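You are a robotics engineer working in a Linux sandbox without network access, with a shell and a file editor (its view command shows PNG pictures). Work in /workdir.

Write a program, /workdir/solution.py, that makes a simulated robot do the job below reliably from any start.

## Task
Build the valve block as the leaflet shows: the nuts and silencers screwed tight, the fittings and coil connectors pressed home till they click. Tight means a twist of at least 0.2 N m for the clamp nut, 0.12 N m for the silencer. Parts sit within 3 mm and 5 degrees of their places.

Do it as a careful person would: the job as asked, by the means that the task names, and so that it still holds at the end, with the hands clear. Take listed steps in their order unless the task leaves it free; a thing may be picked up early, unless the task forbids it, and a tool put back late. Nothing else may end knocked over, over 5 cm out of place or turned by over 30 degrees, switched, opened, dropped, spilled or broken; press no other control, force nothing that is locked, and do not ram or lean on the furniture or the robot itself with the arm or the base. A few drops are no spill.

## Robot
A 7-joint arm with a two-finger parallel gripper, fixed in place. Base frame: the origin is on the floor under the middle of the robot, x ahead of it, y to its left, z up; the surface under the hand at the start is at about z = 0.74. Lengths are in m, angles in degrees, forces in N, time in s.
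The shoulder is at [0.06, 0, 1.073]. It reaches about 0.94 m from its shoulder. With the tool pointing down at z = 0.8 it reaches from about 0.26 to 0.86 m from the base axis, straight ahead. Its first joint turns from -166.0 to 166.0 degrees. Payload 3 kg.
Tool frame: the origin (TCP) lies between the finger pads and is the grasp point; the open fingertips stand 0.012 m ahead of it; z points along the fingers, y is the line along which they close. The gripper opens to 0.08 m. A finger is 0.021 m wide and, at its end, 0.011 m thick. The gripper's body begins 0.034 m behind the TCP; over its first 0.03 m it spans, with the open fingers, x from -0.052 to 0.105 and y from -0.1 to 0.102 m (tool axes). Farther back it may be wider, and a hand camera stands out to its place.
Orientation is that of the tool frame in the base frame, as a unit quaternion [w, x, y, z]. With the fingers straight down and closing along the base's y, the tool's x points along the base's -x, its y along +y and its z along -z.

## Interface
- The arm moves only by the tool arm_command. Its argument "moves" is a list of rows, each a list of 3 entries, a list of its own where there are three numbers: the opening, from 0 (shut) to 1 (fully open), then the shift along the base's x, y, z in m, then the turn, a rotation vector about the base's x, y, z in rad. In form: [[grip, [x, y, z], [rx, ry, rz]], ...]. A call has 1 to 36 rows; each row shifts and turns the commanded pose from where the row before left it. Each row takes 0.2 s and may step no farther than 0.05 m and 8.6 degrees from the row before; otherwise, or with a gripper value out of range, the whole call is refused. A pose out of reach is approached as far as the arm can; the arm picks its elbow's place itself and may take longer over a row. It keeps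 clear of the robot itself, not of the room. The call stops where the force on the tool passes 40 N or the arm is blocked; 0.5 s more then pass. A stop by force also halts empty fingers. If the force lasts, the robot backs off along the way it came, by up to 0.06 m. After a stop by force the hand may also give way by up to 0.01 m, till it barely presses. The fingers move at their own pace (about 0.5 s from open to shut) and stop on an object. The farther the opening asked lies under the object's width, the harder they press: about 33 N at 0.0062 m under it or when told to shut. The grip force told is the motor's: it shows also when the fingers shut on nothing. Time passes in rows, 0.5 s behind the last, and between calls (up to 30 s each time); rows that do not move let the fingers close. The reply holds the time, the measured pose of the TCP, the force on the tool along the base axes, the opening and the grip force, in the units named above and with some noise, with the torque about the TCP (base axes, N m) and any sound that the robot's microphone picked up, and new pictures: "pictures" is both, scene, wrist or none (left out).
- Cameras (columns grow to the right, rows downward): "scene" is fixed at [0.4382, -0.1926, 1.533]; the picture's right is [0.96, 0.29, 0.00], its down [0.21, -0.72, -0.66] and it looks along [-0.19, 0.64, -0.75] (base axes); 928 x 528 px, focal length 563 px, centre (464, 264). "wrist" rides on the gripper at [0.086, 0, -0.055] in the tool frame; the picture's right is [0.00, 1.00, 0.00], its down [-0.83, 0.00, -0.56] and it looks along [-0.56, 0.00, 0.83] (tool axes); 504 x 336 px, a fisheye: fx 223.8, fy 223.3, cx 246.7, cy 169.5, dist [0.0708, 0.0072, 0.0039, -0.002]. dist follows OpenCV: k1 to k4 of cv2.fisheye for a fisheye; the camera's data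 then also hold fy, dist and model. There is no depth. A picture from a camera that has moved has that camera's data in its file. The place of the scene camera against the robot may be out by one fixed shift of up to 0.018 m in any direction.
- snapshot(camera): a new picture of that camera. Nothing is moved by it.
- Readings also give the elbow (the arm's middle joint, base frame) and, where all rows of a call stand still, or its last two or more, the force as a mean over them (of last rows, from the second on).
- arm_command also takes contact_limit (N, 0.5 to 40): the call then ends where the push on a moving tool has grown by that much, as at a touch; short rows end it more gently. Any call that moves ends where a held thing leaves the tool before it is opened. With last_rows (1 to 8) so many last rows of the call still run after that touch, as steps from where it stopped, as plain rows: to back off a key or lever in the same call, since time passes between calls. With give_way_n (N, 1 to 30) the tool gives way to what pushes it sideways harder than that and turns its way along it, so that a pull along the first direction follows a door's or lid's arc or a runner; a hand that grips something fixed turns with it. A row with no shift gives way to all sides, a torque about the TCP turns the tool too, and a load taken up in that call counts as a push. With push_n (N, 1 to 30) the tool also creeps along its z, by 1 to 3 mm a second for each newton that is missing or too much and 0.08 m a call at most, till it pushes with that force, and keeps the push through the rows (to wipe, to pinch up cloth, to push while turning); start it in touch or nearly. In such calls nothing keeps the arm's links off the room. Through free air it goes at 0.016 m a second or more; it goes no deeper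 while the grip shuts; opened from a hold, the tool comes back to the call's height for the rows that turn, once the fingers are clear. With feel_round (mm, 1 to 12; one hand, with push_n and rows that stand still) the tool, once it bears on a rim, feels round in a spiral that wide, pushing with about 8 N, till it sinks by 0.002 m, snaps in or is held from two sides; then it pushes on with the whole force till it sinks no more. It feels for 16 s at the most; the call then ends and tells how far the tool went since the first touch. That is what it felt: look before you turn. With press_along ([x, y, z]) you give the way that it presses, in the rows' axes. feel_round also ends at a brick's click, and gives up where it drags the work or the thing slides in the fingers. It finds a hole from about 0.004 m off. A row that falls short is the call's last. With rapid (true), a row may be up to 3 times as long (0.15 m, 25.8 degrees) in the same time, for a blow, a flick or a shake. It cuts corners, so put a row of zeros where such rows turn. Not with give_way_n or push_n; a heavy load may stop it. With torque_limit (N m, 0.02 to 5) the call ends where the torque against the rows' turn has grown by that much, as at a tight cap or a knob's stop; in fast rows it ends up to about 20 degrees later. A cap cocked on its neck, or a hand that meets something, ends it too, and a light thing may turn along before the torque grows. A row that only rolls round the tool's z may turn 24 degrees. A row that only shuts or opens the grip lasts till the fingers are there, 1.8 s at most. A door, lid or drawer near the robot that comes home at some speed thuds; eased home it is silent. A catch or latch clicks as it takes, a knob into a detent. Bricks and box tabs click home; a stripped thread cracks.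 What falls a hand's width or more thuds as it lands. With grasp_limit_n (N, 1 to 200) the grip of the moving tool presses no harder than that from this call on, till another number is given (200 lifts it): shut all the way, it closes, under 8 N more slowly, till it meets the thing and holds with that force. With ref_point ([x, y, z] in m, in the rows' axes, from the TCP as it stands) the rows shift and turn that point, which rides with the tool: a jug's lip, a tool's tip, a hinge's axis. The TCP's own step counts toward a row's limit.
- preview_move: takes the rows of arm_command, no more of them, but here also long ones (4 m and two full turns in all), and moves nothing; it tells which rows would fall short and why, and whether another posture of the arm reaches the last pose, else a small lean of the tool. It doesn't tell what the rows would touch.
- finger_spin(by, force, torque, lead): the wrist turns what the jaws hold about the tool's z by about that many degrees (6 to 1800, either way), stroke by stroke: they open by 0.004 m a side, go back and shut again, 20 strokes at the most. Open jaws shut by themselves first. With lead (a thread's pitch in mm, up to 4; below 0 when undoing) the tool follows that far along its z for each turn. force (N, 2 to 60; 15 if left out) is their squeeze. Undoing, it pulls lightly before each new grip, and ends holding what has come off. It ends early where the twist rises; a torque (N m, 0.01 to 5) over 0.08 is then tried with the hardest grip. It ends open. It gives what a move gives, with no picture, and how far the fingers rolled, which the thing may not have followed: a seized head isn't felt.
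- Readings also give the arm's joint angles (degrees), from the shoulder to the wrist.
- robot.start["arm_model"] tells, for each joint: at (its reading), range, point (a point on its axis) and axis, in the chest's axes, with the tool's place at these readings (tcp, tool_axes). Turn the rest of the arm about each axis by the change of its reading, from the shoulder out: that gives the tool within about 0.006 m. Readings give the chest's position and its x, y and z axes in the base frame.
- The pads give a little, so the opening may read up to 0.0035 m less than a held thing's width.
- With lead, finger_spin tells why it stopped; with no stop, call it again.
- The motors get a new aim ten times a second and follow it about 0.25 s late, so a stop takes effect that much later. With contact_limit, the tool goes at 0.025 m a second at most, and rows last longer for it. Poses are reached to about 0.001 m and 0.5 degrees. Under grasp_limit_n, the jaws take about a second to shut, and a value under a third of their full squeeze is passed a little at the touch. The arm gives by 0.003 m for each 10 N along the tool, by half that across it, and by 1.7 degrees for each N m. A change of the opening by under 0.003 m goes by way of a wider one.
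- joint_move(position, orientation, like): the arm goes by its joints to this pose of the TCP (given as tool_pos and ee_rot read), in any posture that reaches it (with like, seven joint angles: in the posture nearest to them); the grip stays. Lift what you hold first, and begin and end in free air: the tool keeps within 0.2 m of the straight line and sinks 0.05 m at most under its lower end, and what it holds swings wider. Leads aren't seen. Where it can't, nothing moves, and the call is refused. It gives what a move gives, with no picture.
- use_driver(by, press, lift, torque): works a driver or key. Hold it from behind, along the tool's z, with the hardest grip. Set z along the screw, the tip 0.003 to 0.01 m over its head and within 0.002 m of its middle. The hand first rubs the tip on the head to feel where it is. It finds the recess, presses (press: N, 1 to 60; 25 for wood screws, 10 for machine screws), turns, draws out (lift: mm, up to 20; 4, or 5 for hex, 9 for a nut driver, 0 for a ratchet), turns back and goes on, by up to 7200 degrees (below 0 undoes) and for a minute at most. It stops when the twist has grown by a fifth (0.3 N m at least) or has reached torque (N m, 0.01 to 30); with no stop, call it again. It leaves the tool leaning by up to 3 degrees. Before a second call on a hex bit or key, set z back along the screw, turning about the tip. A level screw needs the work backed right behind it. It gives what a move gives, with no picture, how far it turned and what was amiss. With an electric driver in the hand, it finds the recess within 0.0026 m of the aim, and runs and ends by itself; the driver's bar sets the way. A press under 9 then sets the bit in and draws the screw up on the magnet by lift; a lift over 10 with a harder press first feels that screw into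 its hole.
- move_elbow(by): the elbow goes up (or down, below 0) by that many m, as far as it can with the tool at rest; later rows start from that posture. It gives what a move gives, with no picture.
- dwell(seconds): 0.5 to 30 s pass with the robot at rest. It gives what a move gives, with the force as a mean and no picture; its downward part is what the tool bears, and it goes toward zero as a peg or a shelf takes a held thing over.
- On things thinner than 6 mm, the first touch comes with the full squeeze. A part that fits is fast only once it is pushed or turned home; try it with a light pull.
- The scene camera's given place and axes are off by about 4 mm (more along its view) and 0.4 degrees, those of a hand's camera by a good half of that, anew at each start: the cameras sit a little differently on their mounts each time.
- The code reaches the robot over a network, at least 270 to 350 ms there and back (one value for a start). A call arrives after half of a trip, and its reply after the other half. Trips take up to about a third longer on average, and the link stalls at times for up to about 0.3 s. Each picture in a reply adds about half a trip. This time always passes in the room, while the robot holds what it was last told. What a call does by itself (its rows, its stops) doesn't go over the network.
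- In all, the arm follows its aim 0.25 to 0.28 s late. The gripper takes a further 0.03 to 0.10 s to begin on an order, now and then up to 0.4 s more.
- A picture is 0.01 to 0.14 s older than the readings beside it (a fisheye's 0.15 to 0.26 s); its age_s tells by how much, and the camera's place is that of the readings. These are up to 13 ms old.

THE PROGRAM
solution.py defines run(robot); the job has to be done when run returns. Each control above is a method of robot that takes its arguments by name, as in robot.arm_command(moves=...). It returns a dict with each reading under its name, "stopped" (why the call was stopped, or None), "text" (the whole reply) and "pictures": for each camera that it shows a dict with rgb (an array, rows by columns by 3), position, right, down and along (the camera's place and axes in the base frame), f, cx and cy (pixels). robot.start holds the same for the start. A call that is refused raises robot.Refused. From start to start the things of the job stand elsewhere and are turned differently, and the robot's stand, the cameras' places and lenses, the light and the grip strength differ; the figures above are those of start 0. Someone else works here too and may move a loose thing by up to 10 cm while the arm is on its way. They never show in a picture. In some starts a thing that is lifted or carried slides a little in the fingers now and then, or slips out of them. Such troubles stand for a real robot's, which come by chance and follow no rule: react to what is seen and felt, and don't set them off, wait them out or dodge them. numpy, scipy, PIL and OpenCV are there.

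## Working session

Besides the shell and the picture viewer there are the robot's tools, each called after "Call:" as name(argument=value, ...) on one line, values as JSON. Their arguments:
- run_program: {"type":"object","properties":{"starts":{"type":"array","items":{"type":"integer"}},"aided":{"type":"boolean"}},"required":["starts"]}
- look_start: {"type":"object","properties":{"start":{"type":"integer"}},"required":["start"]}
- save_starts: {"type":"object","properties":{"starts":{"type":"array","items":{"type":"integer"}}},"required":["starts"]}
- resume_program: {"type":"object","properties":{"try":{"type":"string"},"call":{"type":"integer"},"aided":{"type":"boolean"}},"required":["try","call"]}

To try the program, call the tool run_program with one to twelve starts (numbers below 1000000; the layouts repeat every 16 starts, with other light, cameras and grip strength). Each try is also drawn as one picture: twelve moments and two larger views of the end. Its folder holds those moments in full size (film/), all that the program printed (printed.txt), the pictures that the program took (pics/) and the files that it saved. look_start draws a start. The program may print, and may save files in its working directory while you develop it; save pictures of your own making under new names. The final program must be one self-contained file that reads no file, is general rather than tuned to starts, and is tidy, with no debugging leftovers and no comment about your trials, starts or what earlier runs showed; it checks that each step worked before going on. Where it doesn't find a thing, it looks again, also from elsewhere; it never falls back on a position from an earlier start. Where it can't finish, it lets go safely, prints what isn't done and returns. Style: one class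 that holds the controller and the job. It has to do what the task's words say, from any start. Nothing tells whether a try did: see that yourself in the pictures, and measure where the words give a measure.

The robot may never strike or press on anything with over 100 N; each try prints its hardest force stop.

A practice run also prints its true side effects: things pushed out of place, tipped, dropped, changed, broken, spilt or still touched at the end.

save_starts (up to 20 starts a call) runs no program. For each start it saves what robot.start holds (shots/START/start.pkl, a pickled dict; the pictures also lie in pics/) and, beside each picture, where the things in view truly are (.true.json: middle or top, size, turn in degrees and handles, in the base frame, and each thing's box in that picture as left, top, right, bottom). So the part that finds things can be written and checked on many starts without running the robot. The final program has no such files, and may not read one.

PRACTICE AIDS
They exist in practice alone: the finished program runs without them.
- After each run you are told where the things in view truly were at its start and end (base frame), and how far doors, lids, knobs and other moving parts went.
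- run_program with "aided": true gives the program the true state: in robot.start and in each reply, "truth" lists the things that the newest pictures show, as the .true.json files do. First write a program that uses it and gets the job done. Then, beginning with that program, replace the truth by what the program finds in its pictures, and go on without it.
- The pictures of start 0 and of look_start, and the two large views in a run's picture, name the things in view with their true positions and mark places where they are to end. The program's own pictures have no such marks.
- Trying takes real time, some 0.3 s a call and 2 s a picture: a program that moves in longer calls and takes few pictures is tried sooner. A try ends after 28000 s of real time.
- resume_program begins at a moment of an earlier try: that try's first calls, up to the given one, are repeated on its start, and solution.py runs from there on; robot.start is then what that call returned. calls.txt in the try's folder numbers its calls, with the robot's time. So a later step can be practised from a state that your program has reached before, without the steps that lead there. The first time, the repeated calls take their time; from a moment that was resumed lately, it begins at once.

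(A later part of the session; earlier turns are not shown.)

Call:
run_program(starts=[503,516,517,518,519,521,523,524,526,528,529,531])

```text
start 503: the program ran to its end; ended at 1119 s after 565 calls; force stops 0; side effects: none; picture: runs/047_start503/film.png
truly, at the start (base frame, m): solenoid valve middle [0.155, 0.612, 0.763], turned 72.0 degrees; solenoid valve middle [0.275, 0.674, 0.763], turned -11.0 degrees; blanking block middle [0.188, 0.705, 0.753], turned -26.0 degrees; solenoid valve middle [0.066, 0.609, 0.763], turned 15.0 degrees; clamp bar middle [0.408, 0.456, 0.757], turned 138.0 degrees; clamp nut middle [0.51, 0.476, 0.748], turned -88.0 degrees; clamp nut middle [0.352, 0.654, 0.748], turned -59.0 degrees; silencer middle [0.45, 0.582, 0.763], turned -46.0 degrees; silencer middle [0.315, 0.249, 0.763], turned -158.0 degrees; push-in fitting middle [0.476, 0.515, 0.756], turned 77.0 degrees; push-in fitting middle [0.45, 0.16, 0.762], turned 25.0 degrees; push-in fitting middle [0.517, 0.347, 0.756], turned 45.0 degrees; coil connector middle [0.233, 0.587, 0.753], turned 99.0 degrees; coil connector middle [0.008, 0.58, 0.753], turned 159.0 degrees; coil connector middle [0.202, 0.807, 0.753], turned 146.0 degrees; valve manifold middle [0.265, 0.428, 0.78], turned -45.0 degrees
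truly, at the end (base frame, m): solenoid valve middle [0.238, 0.477, 0.794], turned -45.0 degrees; solenoid valve middle [0.264, 0.451, 0.794], turned -45.0 degrees; blanking block middle [0.29, 0.426, 0.784], turned -45.0 degrees; solenoid valve middle [0.315, 0.401, 0.794], turned -45.0 degrees; clamp bar middle [0.273, 0.434, 0.802], turned 135.0 degrees; clamp nut middle [0.204, 0.502, 0.815], turned -62.0 degrees; clamp nut middle [0.34, 0.366, 0.815], turned -52.0 degrees; silencer middle [0.159, 0.493, 0.787], turned 83.0 degrees; silencer middle [0.331, 0.32, 0.787], turned -5.0 degrees; push-in fitting middle [0.203, 0.442, 0.777], turned 116.0 degrees; push-in fitting middle [0.279, 0.365, 0.777], turned -4.0 degrees; push-in fitting middle [0.228, 0.416, 0.777], turned 77.0 degrees; coil connector middle [0.276, 0.463, 0.825], turned -45.0 degrees; coil connector middle [0.25, 0.489, 0.825], turned 134.0 degrees; coil connector middle [0.327, 0.413, 0.825], turned -135.0 degrees; valve manifold middle [0.265, 0.427, 0.78], turned -45.0 degrees
The valve block is built.

start 516: the program ran to its end; ended at 1297 s after 640 calls; force stops 0; side effects: none; picture: runs/047_start516/film.png
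truly, at the start (base frame, m): solenoid valve middle [0.357, 0.735, 0.763], turned -65.0 degrees; solenoid valve middle [0.202, 0.55, 0.763], turned 106.0 degrees; blanking block middle [0.227, 0.63, 0.753], turned 0.0 degrees; solenoid valve middle [0.311, 0.668, 0.763], turned 23.0 degrees; clamp bar middle [0.4, 0.469, 0.756], turned 123.0 degrees; clamp nut middle [0.544, 0.327, 0.748], turned -36.0 degrees; clamp nut middle [0.617, 0.33, 0.748], turned -145.0 degrees; silencer middle [0.589, 0.289, 0.763], turned 139.0 degrees; silencer middle [0.683, 0.328, 0.763], turned 68.0 degrees; push-in fitting middle [0.55, 0.447, 0.756], turned -148.0 degrees; push-in fitting middle [0.636, 0.23, 0.756], turned 157.0 degrees; push-in fitting middle [0.481, 0.334, 0.756], turned 131.0 degrees; coil connector middle [0.419, 0.552, 0.753], turned -56.0 degrees; coil connector middle [0.155, 0.479, 0.753], turned 39.0 degrees; coil connector middle [0.484, 0.514, 0.753], turned -178.0 degrees; valve manifold middle [0.336, 0.357, 0.78], turned -45.0 degrees
truly, at the end (base frame, m): solenoid valve middle [0.31, 0.407, 0.794], turned -45.0 degrees; solenoid valve middle [0.336, 0.381, 0.794], turned -46.0 degrees; blanking block middle [0.361, 0.356, 0.784], turned -45.0 degrees; solenoid valve middle [0.386, 0.33, 0.794], turned -45.0 degrees; clamp bar middle [0.344, 0.363, 0.802], turned 135.0 degrees; clamp nut middle [0.411, 0.296, 0.815], turned -5.0 degrees; clamp nut middle [0.276, 0.432, 0.815], turned -101.0 degrees; silencer middle [0.402, 0.25, 0.787], turned 155.0 degrees; silencer middle [0.23, 0.423, 0.787], turned 172.0 degrees; push-in fitting middle [0.3, 0.346, 0.777], turned -147.0 degrees; push-in fitting middle [0.274, 0.371, 0.777], turned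 -140.0 degrees; push-in fitting middle [0.351, 0.295, 0.777], turned -157.0 degrees; coil connector middle [0.322, 0.418, 0.825], turned -45.0 degrees; coil connector middle [0.398, 0.342, 0.825], turned -45.0 degrees; coil connector middle [0.348, 0.393, 0.825], turned -135.0 degrees; valve manifold middle [0.337, 0.357, 0.78], turned -45.0 degrees
The valve block is built.

start 517: the program ran to its end; ended at 1547 s after 727 calls; force stops 0; side effects: none; picture: runs/047_start517/film.png
truly, at the start (base frame, m): solenoid valve middle [0.195, 0.589, 0.763], turned -37.0 degrees; solenoid valve middle [0.136, 0.654, 0.763], turned 5.0 degrees; blanking block middle [0.464, 0.581, 0.753], turned 95.0 degrees; solenoid valve middle [0.143, 0.536, 0.763], turned -101.0 degrees; clamp bar middle [0.402, 0.517, 0.757], turned -51.0 degrees; clamp nut middle [0.499, 0.513, 0.748], turned -170.0 degrees; clamp nut middle [0.656, 0.311, 0.748], turned 24.0 degrees; silencer middle [0.552, 0.184, 0.752], turned 82.0 degrees; silencer middle [0.64, 0.421, 0.763], turned 72.0 degrees; push-in fitting middle [0.582, 0.39, 0.756], turned 113.0 degrees; push-in fitting middle [0.54, 0.372, 0.756], turned -61.0 degrees; push-in fitting middle [0.337, 0.293, 0.756], turned -57.0 degrees; coil connector middle [0.383, 0.731, 0.753], turned 102.0 degrees; coil connector middle [0.365, 0.666, 0.753], turned 124.0 degrees; coil connector middle [0.283, 0.622, 0.753], turned -118.0 degrees; valve manifold middle [0.336, 0.428, 0.78], turned -45.0 degrees
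truly, at the end (base frame, m): solenoid valve middle [0.31, 0.476, 0.794], turned -46.0 degrees; solenoid valve middle [0.335, 0.45, 0.794], turned -45.0 degrees; blanking block middle [0.36, 0.425, 0.784], turned 135.0 degrees; solenoid valve middle [0.386, 0.399, 0.794], turned -46.0 degrees; clamp bar middle [0.343, 0.433, 0.802], turned 134.0 degrees; clamp nut middle [0.276, 0.501, 0.815], turned -179.0 degrees; clamp nut middle [0.411, 0.364, 0.815], turned 21.0 degrees; silencer middle [0.23, 0.492, 0.787], turned -93.0 degrees; silencer middle [0.401, 0.318, 0.787], turned 89.0 degrees; push-in fitting middle [0.299, 0.415, 0.777], turned 144.0 degrees; push-in fitting middle [0.274, 0.44, 0.777], turned -20.0 degrees; push-in fitting middle [0.35, 0.363, 0.777], turned -114.0 degrees; coil connector middle [0.398, 0.41, 0.825], turned 44.0 degrees; coil connector middle [0.322, 0.488, 0.825], turned 134.0 degrees; coil connector middle [0.347, 0.462, 0.825], turned -46.0 degrees; valve manifold middle [0.336, 0.426, 0.78], turned -45.0 degrees
Setback: the manifold is not where it was.
Setback: the manifold is not where it was.
Setback: the clamp bar is not where it was.
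The valve block is built.

start 518: the program ran to its end; ended at 1290 s after 617 calls; force stops 0; side effects: none; picture: runs/047_start518/film.png
truly, at the start (base frame, m): solenoid valve middle [0.702, 0.445, 0.763], turned 7.0 degrees; solenoid valve middle [0.577, 0.382, 0.763], turned -167.0 degrees; blanking block middle [0.79, 0.261, 0.753], turned -98.0 degrees; solenoid valve middle [0.725, 0.31, 0.763], turned -18.0 degrees; clamp bar middle [0.694, 0.154, 0.745], turned -89.0 degrees; clamp nut middle [0.813, 0.047, 0.748], turned 73.0 degrees; clamp nut middle [0.792, -0.097, 0.748], turned 99.0 degrees; silencer middle [0.722, -0.065, 0.763], turned -2.0 degrees; silencer middle [0.597, -0.163, 0.763], turned -82.0 degrees; push-in fitting middle [0.502, -0.153, 0.756], turned 116.0 degrees; push-in fitting middle [0.509, -0.011, 0.756], turned -90.0 degrees; push-in fitting middle [0.508, 0.088, 0.756], turned 78.0 degrees; coil connector middle [0.787, 0.193, 0.753], turned 44.0 degrees; coil connector middle [0.771, 0.372, 0.753], turned 114.0 degrees; coil connector middle [0.816, 0.411, 0.753], turned 42.0 degrees
truly, at the end (base frame, m): solenoid valve middle [0.606, 0.219, 0.794], turned -90.0 degrees; solenoid valve middle [0.605, 0.183, 0.794], turned -90.0 degrees; blanking block middle [0.605, 0.147, 0.784], turned -90.0 degrees; solenoid valve middle [0.605, 0.111, 0.794], turned -90.0 degrees; clamp bar middle [0.6, 0.166, 0.802], turned 90.0 degrees; clamp nut middle [0.599, 0.069, 0.815], turned 115.0 degrees; clamp nut middle [0.599, 0.261, 0.815], turned 115.0 degrees; silencer middle [0.56, 0.287, 0.787], turned 105.0 degrees; silencer middle [0.56, 0.043, 0.787], turned -100.0 degrees; push-in fitting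 middle [0.555, 0.183, 0.777], turned 164.0 degrees; push-in fitting middle [0.555, 0.219, 0.777], turned -59.0 degrees; push-in fitting middle [0.555, 0.111, 0.777], turned -172.0 degrees; coil connector middle [0.623, 0.219, 0.825], turned 90.0 degrees; coil connector middle [0.622, 0.183, 0.825], turned 180.0 degrees; coil connector middle [0.622, 0.111, 0.825], turned -180.0 degrees; valve manifold middle [0.589, 0.165, 0.78], turned -90.0 degrees
Setback: the clamp bar is not where it was.
The valve block is built.

start 519: the program ran to its end; ended at 1121 s after 565 calls; force stops 0; side effects: none; picture: runs/047_start519/film.png
truly, at the start (base frame, m): solenoid valve middle [0.155, 0.612, 0.763], turned 72.0 degrees; solenoid valve middle [0.275, 0.674, 0.763], turned -11.0 degrees; blanking block middle [0.188, 0.705, 0.753], turned -26.0 degrees; solenoid valve middle [0.065, 0.609, 0.763], turned 15.0 degrees; clamp bar middle [0.408, 0.456, 0.757], turned 138.0 degrees; clamp nut middle [0.51, 0.476, 0.748], turned -88.0 degrees; clamp nut middle [0.352, 0.654, 0.748], turned -59.0 degrees; silencer middle [0.449, 0.582, 0.763], turned -46.0 degrees; silencer middle [0.315, 0.249, 0.763], turned -158.0 degrees; push-in fitting middle [0.476, 0.515, 0.756], turned 77.0 degrees; push-in fitting middle [0.45, 0.16, 0.762], turned 25.0 degrees; push-in fitting middle [0.517, 0.347, 0.756], turned 45.0 degrees; coil connector middle [0.233, 0.587, 0.753], turned 99.0 degrees; coil connector middle [0.008, 0.58, 0.753], turned 160.0 degrees; coil connector middle [0.202, 0.807, 0.753], turned 146.0 degrees; valve manifold middle [0.265, 0.428, 0.78], turned -45.0 degrees
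truly, at the end (base frame, m): solenoid valve middle [0.239, 0.475, 0.794], turned -46.0 degrees; solenoid valve middle [0.264, 0.449, 0.794], turned -46.0 degrees; blanking block middle [0.289, 0.424, 0.784], turned -45.0 degrees; solenoid valve middle [0.314, 0.399, 0.794], turned -45.0 degrees; clamp bar middle [0.272, 0.432, 0.802], turned 135.0 degrees; clamp nut middle [0.205, 0.501, 0.815], turned -67.0 degrees; clamp nut middle [0.34, 0.364, 0.815], turned -50.0 degrees; silencer middle [0.159, 0.492, 0.787], turned 80.0 degrees; silencer middle [0.33, 0.318, 0.787], turned -11.0 degrees; push-in fitting middle [0.228, 0.414, 0.777], turned 129.0 degrees; push-in fitting middle [0.279, 0.363, 0.777], turned -8.0 degrees; push-in fitting middle [0.203, 0.44, 0.777], turned 75.0 degrees; coil connector middle [0.276, 0.461, 0.825], turned 135.0 degrees; coil connector middle [0.251, 0.487, 0.825], turned 134.0 degrees; coil connector middle [0.326, 0.411, 0.825], turned -136.0 degrees; valve manifold middle [0.265, 0.425, 0.78], turned -45.0 degrees
The valve block is built.

start 521: the program ran to its end; ended at 1825 s after 770 calls; force stops 0; side effects: none; picture: runs/047_start521/film.png
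truly, at the start (base frame, m): solenoid valve middle [0.5, 0.583, 0.763], turned 177.0 degrees; solenoid valve middle [0.542, 0.384, 0.763], turned -114.0 degrees; blanking block middle [0.572, 0.521, 0.753], turned 41.0 degrees; solenoid valve middle [0.283, 0.471, 0.763], turned 129.0 degrees; clamp bar middle [0.456, 0.276, 0.757], turned -91.0 degrees; clamp nut middle [0.551, 0.081, 0.748], turned -152.0 degrees; clamp nut middle [0.508, 0.16, 0.748], turned 161.0 degrees; silencer middle [0.5, -0.014, 0.763], turned 34.0 degrees; silencer middle [0.632, -0.028, 0.763], turned -116.0 degrees; push-in fitting middle [0.546, 0.228, 0.756], turned 67.0 degrees; push-in fitting middle [0.234, 0.097, 0.756], turned 4.0 degrees; push-in fitting middle [0.529, 0.337, 0.756], turned -32.0 degrees; coil connector middle [0.375, 0.562, 0.753], turned -92.0 degrees; coil connector middle [0.511, 0.271, 0.753], turned -17.0 degrees; coil connector middle [0.351, 0.487, 0.753], turned -33.0 degrees; parts holder middle [0.365, 0.02, 0.748], turned -90.0 degrees
truly, at the end (base frame, m): solenoid valve middle [0.355, 0.319, 0.794], turned -90.0 degrees; solenoid valve middle [0.356, 0.283, 0.794], turned -91.0 degrees; blanking block middle [0.356, 0.246, 0.784], turned 90.0 degrees; solenoid valve middle [0.355, 0.211, 0.794], turned -90.0 degrees; clamp bar middle [0.35, 0.265, 0.802], turned 90.0 degrees; clamp nut middle [0.349, 0.169, 0.815], turned -117.0 degrees; clamp nut middle [0.35, 0.361, 0.815], turned 156.0 degrees; silencer middle [0.311, 0.387, 0.787], turned 131.0 degrees; silencer middle [0.31, 0.143, 0.787], turned -49.0 degrees; push-in fitting middle [0.306, 0.283, 0.777], turned 157.0 degrees; push-in fitting middle [0.305, 0.211, 0.777], turned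 39.0 degrees; push-in fitting middle [0.306, 0.319, 0.777], turned -45.0 degrees; coil connector middle [0.373, 0.283, 0.825], turned -90.0 degrees; coil connector middle [0.372, 0.319, 0.825], turned 0.0 degrees; coil connector middle [0.372, 0.211, 0.825], turned 179.0 degrees; valve manifold middle [0.339, 0.265, 0.78], turned -90.0 degrees
Setback: the silencer slipped out of the fingers.
Setback: the clamp bar is not where it was.
Setback: the red valve slipped out of the fingers.
The valve block is built.

start 523: the program ran to its end; ended at 1383 s after 647 calls; force stops 0; side effects: none; picture: runs/047_start523/film.png
truly, at the start (base frame, m): solenoid valve middle [0.266, 0.667, 0.763], turned 122.0 degrees; solenoid valve middle [0.189, 0.687, 0.763], turned 97.0 degrees; blanking block middle [0.222, 0.588, 0.753], turned -176.0 degrees; solenoid valve middle [0.134, 0.657, 0.763], turned 47.0 degrees; clamp bar middle [0.467, 0.586, 0.751], turned -85.0 degrees; clamp nut middle [0.318, 0.384, 0.748], turned -57.0 degrees; clamp nut middle [0.647, 0.401, 0.748], turned 45.0 degrees; silencer middle [0.619, 0.552, 0.763], turned 165.0 degrees; silencer middle [0.473, 0.236, 0.752], turned 130.0 degrees; push-in fitting middle [0.409, 0.308, 0.756], turned -29.0 degrees; push-in fitting middle [0.499, 0.459, 0.756], turned 11.0 degrees; push-in fitting middle [0.661, 0.278, 0.756], turned 176.0 degrees; coil connector middle [0.323, 0.715, 0.753], turned 152.0 degrees; coil connector middle [0.264, 0.438, 0.753], turned -90.0 degrees; coil connector middle [0.366, 0.809, 0.753], turned -121.0 degrees; valve manifold middle [0.371, 0.463, 0.78], turned -45.0 degrees
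truly, at the end (base frame, m): solenoid valve middle [0.344, 0.512, 0.794], turned -45.0 degrees; solenoid valve middle [0.37, 0.486, 0.794], turned -45.0 degrees; blanking block middle [0.394, 0.461, 0.784], turned 135.0 degrees; solenoid valve middle [0.42, 0.435, 0.794], turned -45.0 degrees; clamp bar middle [0.378, 0.469, 0.802], turned 135.0 degrees; clamp nut middle [0.31, 0.537, 0.815], turned -32.0 degrees; clamp nut middle [0.446, 0.401, 0.815], turned 23.0 degrees; silencer middle [0.264, 0.528, 0.787], turned -68.0 degrees; silencer middle [0.436, 0.355, 0.787], turned 137.0 degrees; push-in fitting middle [0.308, 0.476, 0.777], turned 20.0 degrees; push-in fitting middle [0.385, 0.4, 0.777], turned 112.0 degrees; push-in fitting middle [0.334, 0.451, 0.777], turned 141.0 degrees; coil connector middle [0.356, 0.524, 0.825], turned 135.0 degrees; coil connector middle [0.382, 0.498, 0.825], turned -45.0 degrees; coil connector middle [0.432, 0.448, 0.825], turned 45.0 degrees; valve manifold middle [0.371, 0.462, 0.78], turned -45.0 degrees
The valve block is built.

start 524: the program ran to its end; ended at 1320 s after 644 calls; force stops 0; side effects: none; picture: runs/047_start524/film.png
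truly, at the start (base frame, m): solenoid valve middle [0.139, 0.591, 0.763], turned 68.0 degrees; solenoid valve middle [0.232, 0.604, 0.763], turned 138.0 degrees; blanking block middle [0.107, 0.684, 0.753], turned -50.0 degrees; solenoid valve middle [0.165, 0.736, 0.763], turned 111.0 degrees; clamp bar middle [0.351, 0.507, 0.752], turned 149.0 degrees; clamp nut middle [0.468, 0.423, 0.748], turned -148.0 degrees; clamp nut middle [0.406, 0.165, 0.748], turned -30.0 degrees; silencer middle [0.172, 0.389, 0.763], turned -56.0 degrees; silencer middle [0.519, 0.365, 0.763], turned -3.0 degrees; push-in fitting middle [0.608, 0.411, 0.756], turned -77.0 degrees; push-in fitting middle [0.488, 0.49, 0.756], turned -146.0 degrees; push-in fitting middle [0.332, 0.658, 0.756], turned 127.0 degrees; coil connector middle [0.241, 0.732, 0.753], turned -70.0 degrees; coil connector middle [0.281, 0.706, 0.753], turned -160.0 degrees; coil connector middle [0.211, 0.684, 0.753], turned -179.0 degrees; parts holder middle [0.456, 0.272, 0.748], turned -45.0 degrees
truly, at the end (base frame, m): solenoid valve middle [0.239, 0.477, 0.794], turned -45.0 degrees; solenoid valve middle [0.264, 0.452, 0.794], turned -45.0 degrees; blanking block middle [0.289, 0.426, 0.784], turned -45.0 degrees; solenoid valve middle [0.315, 0.401, 0.794], turned -45.0 degrees; clamp bar middle [0.273, 0.434, 0.802], turned 134.0 degrees; clamp nut middle [0.205, 0.503, 0.815], turned -153.0 degrees; clamp nut middle [0.34, 0.366, 0.815], turned -22.0 degrees; silencer middle [0.33, 0.32, 0.787], turned 126.0 degrees; silencer middle [0.159, 0.494, 0.787], turned 90.0 degrees; push-in fitting middle [0.229, 0.416, 0.777], turned -34.0 degrees; push-in fitting middle [0.203, 0.442, 0.777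], turned -96.0 degrees; push-in fitting middle [0.279, 0.365, 0.777], turned -156.0 degrees; coil connector middle [0.251, 0.489, 0.825], turned -45.0 degrees; coil connector middle [0.276, 0.464, 0.825], turned -45.0 degrees; coil connector middle [0.327, 0.412, 0.825], turned -46.0 degrees; valve manifold middle [0.266, 0.427, 0.78], turned -46.0 degrees
Setback: the connector slipped out of the fingers.
The valve block is built.

start 526: the program ran to its end; ended at 1565 s after 767 calls; force stops 0; side effects: none; picture: runs/047_start526/film.png
truly, at the start (base frame, m): solenoid valve middle [0.219, 0.611, 0.763], turned -66.0 degrees; solenoid valve middle [0.179, 0.496, 0.763], turned -123.0 degrees; blanking block middle [0.333, 0.579, 0.753], turned 126.0 degrees; solenoid valve middle [0.449, 0.635, 0.763], turned -85.0 degrees; clamp bar middle [0.483, 0.437, 0.757], turned -39.0 degrees; clamp nut middle [0.487, 0.523, 0.748], turned -143.0 degrees; clamp nut middle [0.67, 0.302, 0.748], turned -103.0 degrees; silencer middle [0.53, 0.307, 0.763], turned -45.0 degrees; silencer middle [0.608, 0.338, 0.763], turned 167.0 degrees; push-in fitting middle [0.596, 0.444, 0.756], turned -25.0 degrees; push-in fitting middle [0.675, 0.432, 0.756], turned -125.0 degrees; push-in fitting middle [0.403, 0.241, 0.756], turned 175.0 degrees; coil connector middle [0.384, 0.671, 0.753], turned 166.0 degrees; coil connector middle [0.56, 0.534, 0.753], turned 166.0 degrees; coil connector middle [0.236, 0.696, 0.753], turned -106.0 degrees; valve manifold middle [0.371, 0.392, 0.78], turned -45.0 degrees
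truly, at the end (base frame, m): solenoid valve middle [0.345, 0.441, 0.794], turned -45.0 degrees; solenoid valve middle [0.371, 0.416, 0.794], turned -45.0 degrees; blanking block middle [0.396, 0.39, 0.784], turned 135.0 degrees; solenoid valve middle [0.421, 0.364, 0.794], turned -45.0 degrees; clamp bar middle [0.379, 0.399, 0.802], turned 135.0 degrees; clamp nut middle [0.447, 0.33, 0.815], turned -157.0 degrees; clamp nut middle [0.312, 0.467, 0.815], turned -89.0 degrees; silencer middle [0.266, 0.458, 0.787], turned 10.0 degrees; silencer middle [0.437, 0.284, 0.787], turned 120.0 degrees; push-in fitting middle [0.335, 0.38, 0.777], turned -17.0 degrees; push-in fitting middle [0.386, 0.329, 0.777], turned -46.0 degrees; push-in fitting middle [0.31, 0.406, 0.777], turned 50.0 degrees; coil connector middle [0.358, 0.453, 0.825], turned -135.0 degrees; coil connector middle [0.434, 0.376, 0.825], turned -45.0 degrees; coil connector middle [0.383, 0.427, 0.825], turned 45.0 degrees; valve manifold middle [0.372, 0.391, 0.78], turned -45.0 degrees
Setback: the silencer is not where it was.
Setback: the hand met something.
Setback: the red valve slipped out of the fingers.
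The valve block is built.

start 528: the program ran to its end; ended at 1596 s after 714 calls; force stops 0; side effects: none; picture: runs/047_start528/film.png
truly, at the start (base frame, m): solenoid valve middle [0.059, 0.563, 0.763], turned -137.0 degrees; solenoid valve middle [0.289, 0.651, 0.763], turned -25.0 degrees; blanking block middle [0.134, 0.532, 0.753], turned 48.0 degrees; solenoid valve middle [0.296, 0.755, 0.763], turned 102.0 degrees; clamp bar middle [0.375, 0.438, 0.757], turned -45.0 degrees; clamp nut middle [0.355, 0.595, 0.748], turned -14.0 degrees; clamp nut middle [0.551, 0.291, 0.748], turned 16.0 degrees; silencer middle [0.341, 0.41, 0.763], turned 138.0 degrees; silencer middle [0.396, 0.112, 0.763], turned -16.0 degrees; push-in fitting middle [0.37, 0.375, 0.756], turned 2.0 degrees; push-in fitting middle [0.45, 0.483, 0.756], turned 162.0 degrees; push-in fitting middle [0.652, 0.311, 0.756], turned -89.0 degrees; coil connector middle [0.168, 0.602, 0.753], turned 86.0 degrees; coil connector middle [0.403, 0.525, 0.753], turned 136.0 degrees; coil connector middle [0.095, 0.642, 0.753], turned -123.0 degrees; parts holder middle [0.456, 0.202, 0.748], turned -45.0 degrees
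truly, at the end (base frame, m): solenoid valve middle [0.239, 0.405, 0.794], turned -46.0 degrees; solenoid valve middle [0.263, 0.378, 0.794], turned -46.0 degrees; blanking block middle [0.289, 0.353, 0.784], turned 134.0 degrees; solenoid valve middle [0.314, 0.327, 0.794], turned -46.0 degrees; clamp bar middle [0.271, 0.361, 0.802], turned -46.0 degrees; clamp nut middle [0.339, 0.293, 0.815], turned -10.0 degrees; clamp nut middle [0.205, 0.43, 0.815], turned 45.0 degrees; silencer middle [0.159, 0.422, 0.787], turned -119.0 degrees; silencer middle [0.329, 0.247, 0.787], turned 88.0 degrees; push-in fitting middle [0.278, 0.292, 0.777], turned -7.0 degrees; push-in fitting middle [0.228, 0.344, 0.777], turned -166.0 degrees; push-in fitting middle [0.203, 0.37, 0.777], turned -78.0 degrees; coil connector middle [0.251, 0.417, 0.825], turned 134.0 degrees; coil connector middle [0.276, 0.39, 0.825], turned -135.0 degrees; coil connector middle [0.326, 0.339, 0.825], turned -45.0 degrees; valve manifold middle [0.265, 0.354, 0.78], turned -46.0 degrees
Setback: the silencer is not where it was.
Setback: the blue valve is caught.
The valve block is built.

start 529: the program ran to its end; ended at 1365 s after 628 calls; force stops 0; side effects: none; picture: runs/047_start529/film.png
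truly, at the start (base frame, m): solenoid valve middle [0.342, 0.744, 0.763], turned 51.0 degrees; solenoid valve middle [0.204, 0.577, 0.763], turned -53.0 degrees; blanking block middle [0.266, 0.65, 0.753], turned -74.0 degrees; solenoid valve middle [0.151, 0.484, 0.763], turned 119.0 degrees; clamp bar middle [0.447, 0.395, 0.754], turned 148.0 degrees; clamp nut middle [0.583, 0.307, 0.748], turned -152.0 degrees; clamp nut middle [0.321, 0.228, 0.748], turned 152.0 degrees; silencer middle [0.589, 0.135, 0.752], turned 41.0 degrees; silencer middle [0.619, 0.257, 0.763], turned 42.0 degrees; push-in fitting middle [0.468, 0.088, 0.756], turned 62.0 degrees; push-in fitting middle [0.356, 0.521, 0.756], turned -77.0 degrees; push-in fitting middle [0.566, 0.358, 0.756], turned -168.0 degrees; coil connector middle [0.078, 0.535, 0.753], turned 62.0 degrees; coil connector middle [0.141, 0.594, 0.753], turned 49.0 degrees; coil connector middle [0.369, 0.59, 0.753], turned -51.0 degrees; valve manifold middle [0.336, 0.357, 0.78], turned -45.0 degrees
truly, at the end (base frame, m): solenoid valve middle [0.308, 0.407, 0.794], turned -45.0 degrees; solenoid valve middle [0.334, 0.381, 0.794], turned -45.0 degrees; blanking block middle [0.359, 0.355, 0.784], turned -45.0 degrees; solenoid valve middle [0.384, 0.33, 0.794], turned -46.0 degrees; clamp bar middle [0.343, 0.364, 0.802], turned -45.0 degrees; clamp nut middle [0.274, 0.432, 0.815], turned -143.0 degrees; clamp nut middle [0.409, 0.296, 0.815], turned 171.0 degrees; silencer middle [0.4, 0.25, 0.787], turned 20.0 degrees; silencer middle [0.228, 0.423, 0.787], turned 153.0 degrees; push-in fitting middle [0.298, 0.346, 0.777], turned 110.0 degrees; push-in fitting middle [0.273, 0.371, 0.777], turned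 -79.0 degrees; push-in fitting middle [0.349, 0.294, 0.777], turned -45.0 degrees; coil connector middle [0.396, 0.342, 0.825], turned -44.0 degrees; coil connector middle [0.345, 0.393, 0.825], turned 46.0 degrees; coil connector middle [0.32, 0.419, 0.825], turned 45.0 degrees; valve manifold middle [0.335, 0.357, 0.78], turned -45.0 degrees
The valve block is built.

start 531: the program ran to its end; ended at 1475 s after 701 calls; force stops 0; side effects: none; picture: runs/047_start531/film.png
truly, at the start (base frame, m): solenoid valve middle [0.205, 0.568, 0.763], turned 164.0 degrees; solenoid valve middle [0.177, 0.487, 0.763], turned -52.0 degrees; blanking block middle [0.254, 0.665, 0.753], turned 134.0 degrees; solenoid valve middle [0.255, 0.538, 0.763], turned -30.0 degrees; clamp bar middle [0.448, 0.462, 0.757], turned -43.0 degrees; clamp nut middle [0.6, 0.434, 0.748], turned 11.0 degrees; clamp nut middle [0.668, 0.232, 0.748], turned -126.0 degrees; silencer middle [0.596, 0.343, 0.763], turned 143.0 degrees; silencer middle [0.551, 0.365, 0.763], turned 130.0 degrees; push-in fitting middle [0.785, 0.491, 0.756], turned -150.0 degrees; push-in fitting middle [0.66, 0.344, 0.756], turned 158.0 degrees; push-in fitting middle [0.512, 0.145, 0.756], turned 98.0 degrees; coil connector middle [0.389, 0.58, 0.753], turned -78.0 degrees; coil connector middle [0.511, 0.557, 0.753], turned -8.0 degrees; coil connector middle [0.13, 0.59, 0.753], turned -89.0 degrees; valve manifold middle [0.371, 0.392, 0.78], turned -45.0 degrees
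truly, at the end (base frame, m): solenoid valve middle [0.344, 0.441, 0.794], turned -45.0 degrees; solenoid valve middle [0.369, 0.415, 0.794], turned -45.0 degrees; blanking block middle [0.395, 0.389, 0.784], turned 134.0 degrees; solenoid valve middle [0.42, 0.364, 0.794], turned -45.0 degrees; clamp bar middle [0.377, 0.398, 0.802], turned -45.0 degrees; clamp nut middle [0.31, 0.466, 0.815], turned 4.0 degrees; clamp nut middle [0.445, 0.33, 0.815], turned -71.0 degrees; silencer middle [0.435, 0.284, 0.787], turned 135.0 degrees; silencer middle [0.264, 0.457, 0.787], turned 165.0 degrees; push-in fitting middle [0.384, 0.329, 0.777], turned -43.0 degrees; push-in fitting middle [0.333, 0.38, 0.777], turned -166.0 degrees; push-in fitting middle [0.308, 0.405, 0.777], turned 141.0 degrees; coil connector middle [0.356, 0.453, 0.825], turned -45.0 degrees; coil connector middle [0.381, 0.427, 0.825], turned 45.0 degrees; coil connector middle [0.432, 0.376, 0.825], turned -45.0 degrees; valve manifold middle [0.37, 0.391, 0.78], turned -45.0 degrees
Setback: the hand met something.
Setback: the connector slid down in the fingers.
Setback: the connector slipped out of the fingers.
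The valve block is built.
```

View /workdir/runs/047_start521/film.png

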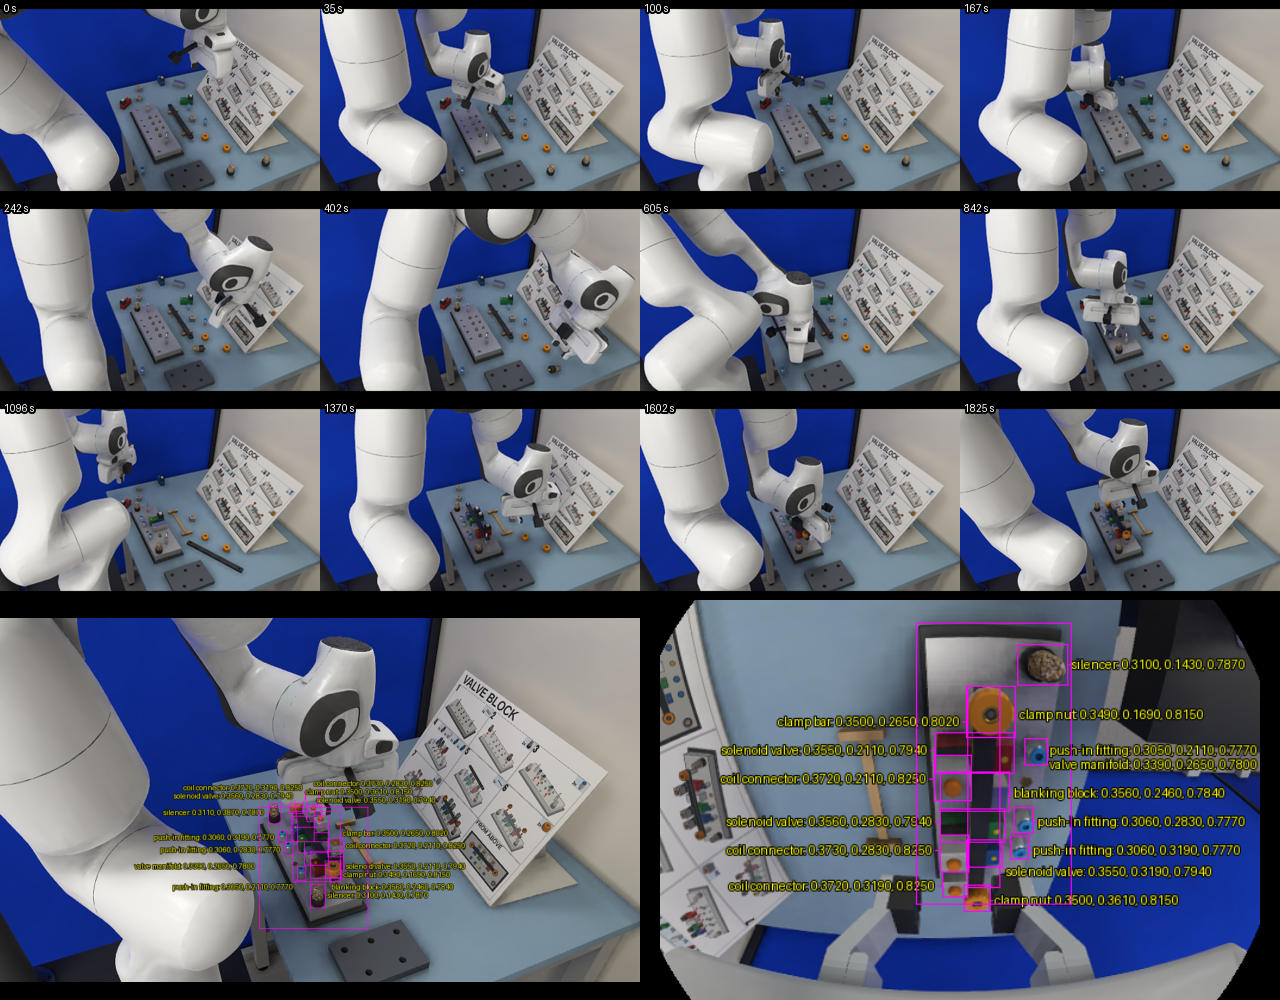

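View /workdir/runs/047_start517/film.png

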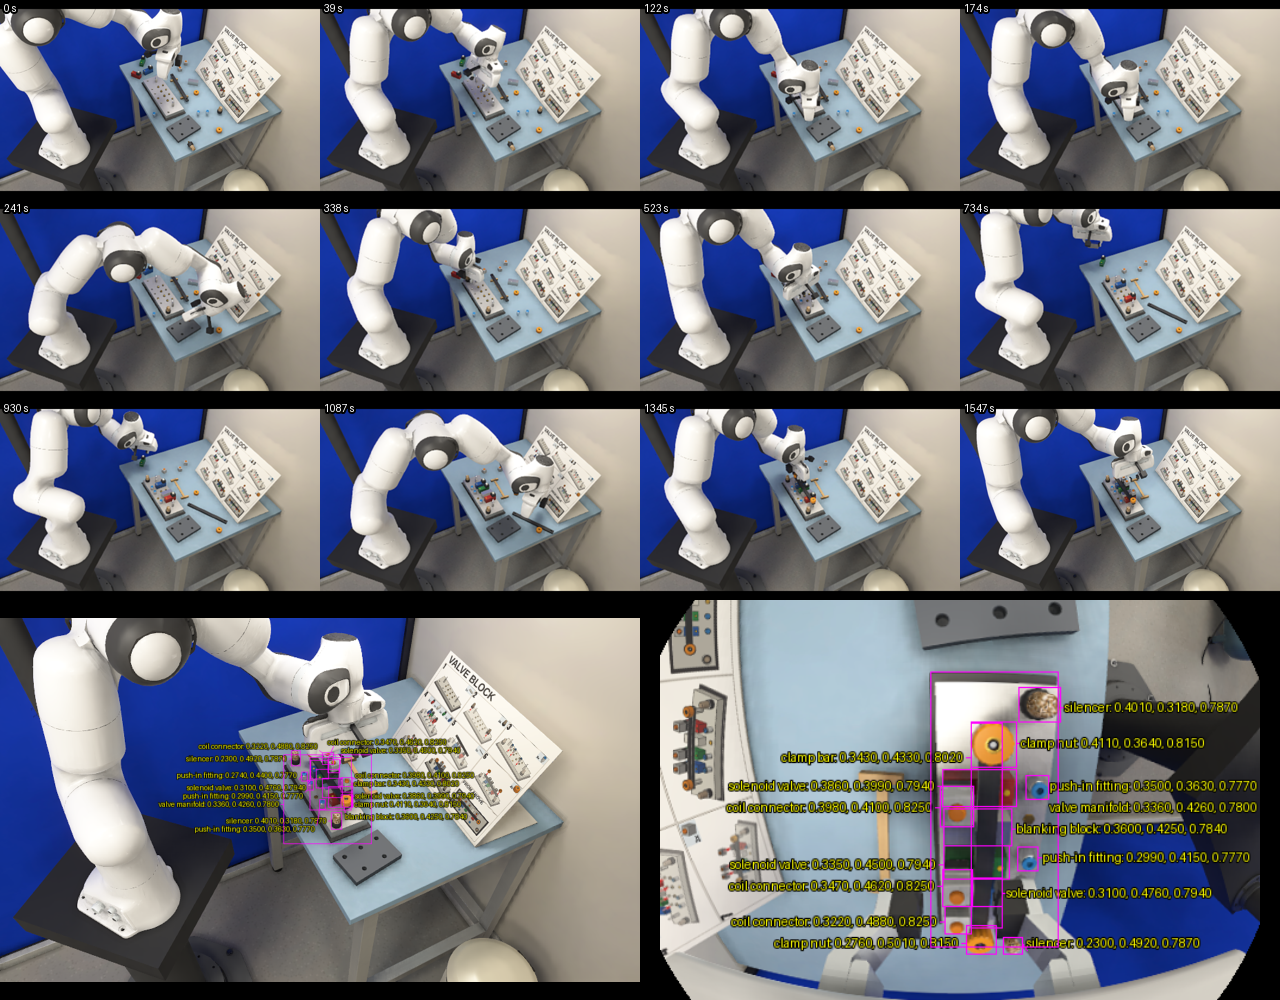

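```bash
cd /workdir; cmp solution.py runs/047_start531/solution.py && echo same_as_run; python -m py_compile solution.py && echo compiles; grep -c "^class " solution.py; grep -n "open(\|pickle\|truth\|watchdog" solution.py; head -22 solution.py; cat runs/047_*/printed.txt | sort | uniq -c
```

```text
same_as_run
compiles
1
"""Builds the valve block: silencers, fittings, valves, clamp bar, nuts, coil connectors.

Lengths are in mm and angles in degrees. Poses are 4 x 4 matrices in the base frame, lowered
so that the table top is z = 0. Things are modelled as sets of convex solids; the same models
serve to find them in the pictures and to keep the hand clear of them.
"""
from functools import lru_cache
from itertools import product
from types import SimpleNamespace as Record

import cv2
import numpy as np
from scipy.spatial import ConvexHull
from scipy.spatial.transform import Rotation

TABLE_HEIGHT = 740.0
OVERHANG = 27.0  # how far the arm may stand out over a table edge that has a wall behind it
GIVE = 0.3  # how far the arm yields to a newton along the tool
X, Y, Z = np.eye(3)
inv = np.linalg.inv


      1 Setback: the blue valve is caught.
      3 Setback: the clamp bar is not where it was.
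      1 Setback: the connector slid down in the fingers.
      2 Setback: the connector slipped out of the fingers.
      2 Setback: the hand met something.
      2 Setback: the manifold is not where it was.
      2 Setback: the red valve slipped out of the fingers.
      2 Setback: the silencer is not where it was.
      1 Setback: the silencer slipped out of the fingers.
     12 The valve block is built.
```

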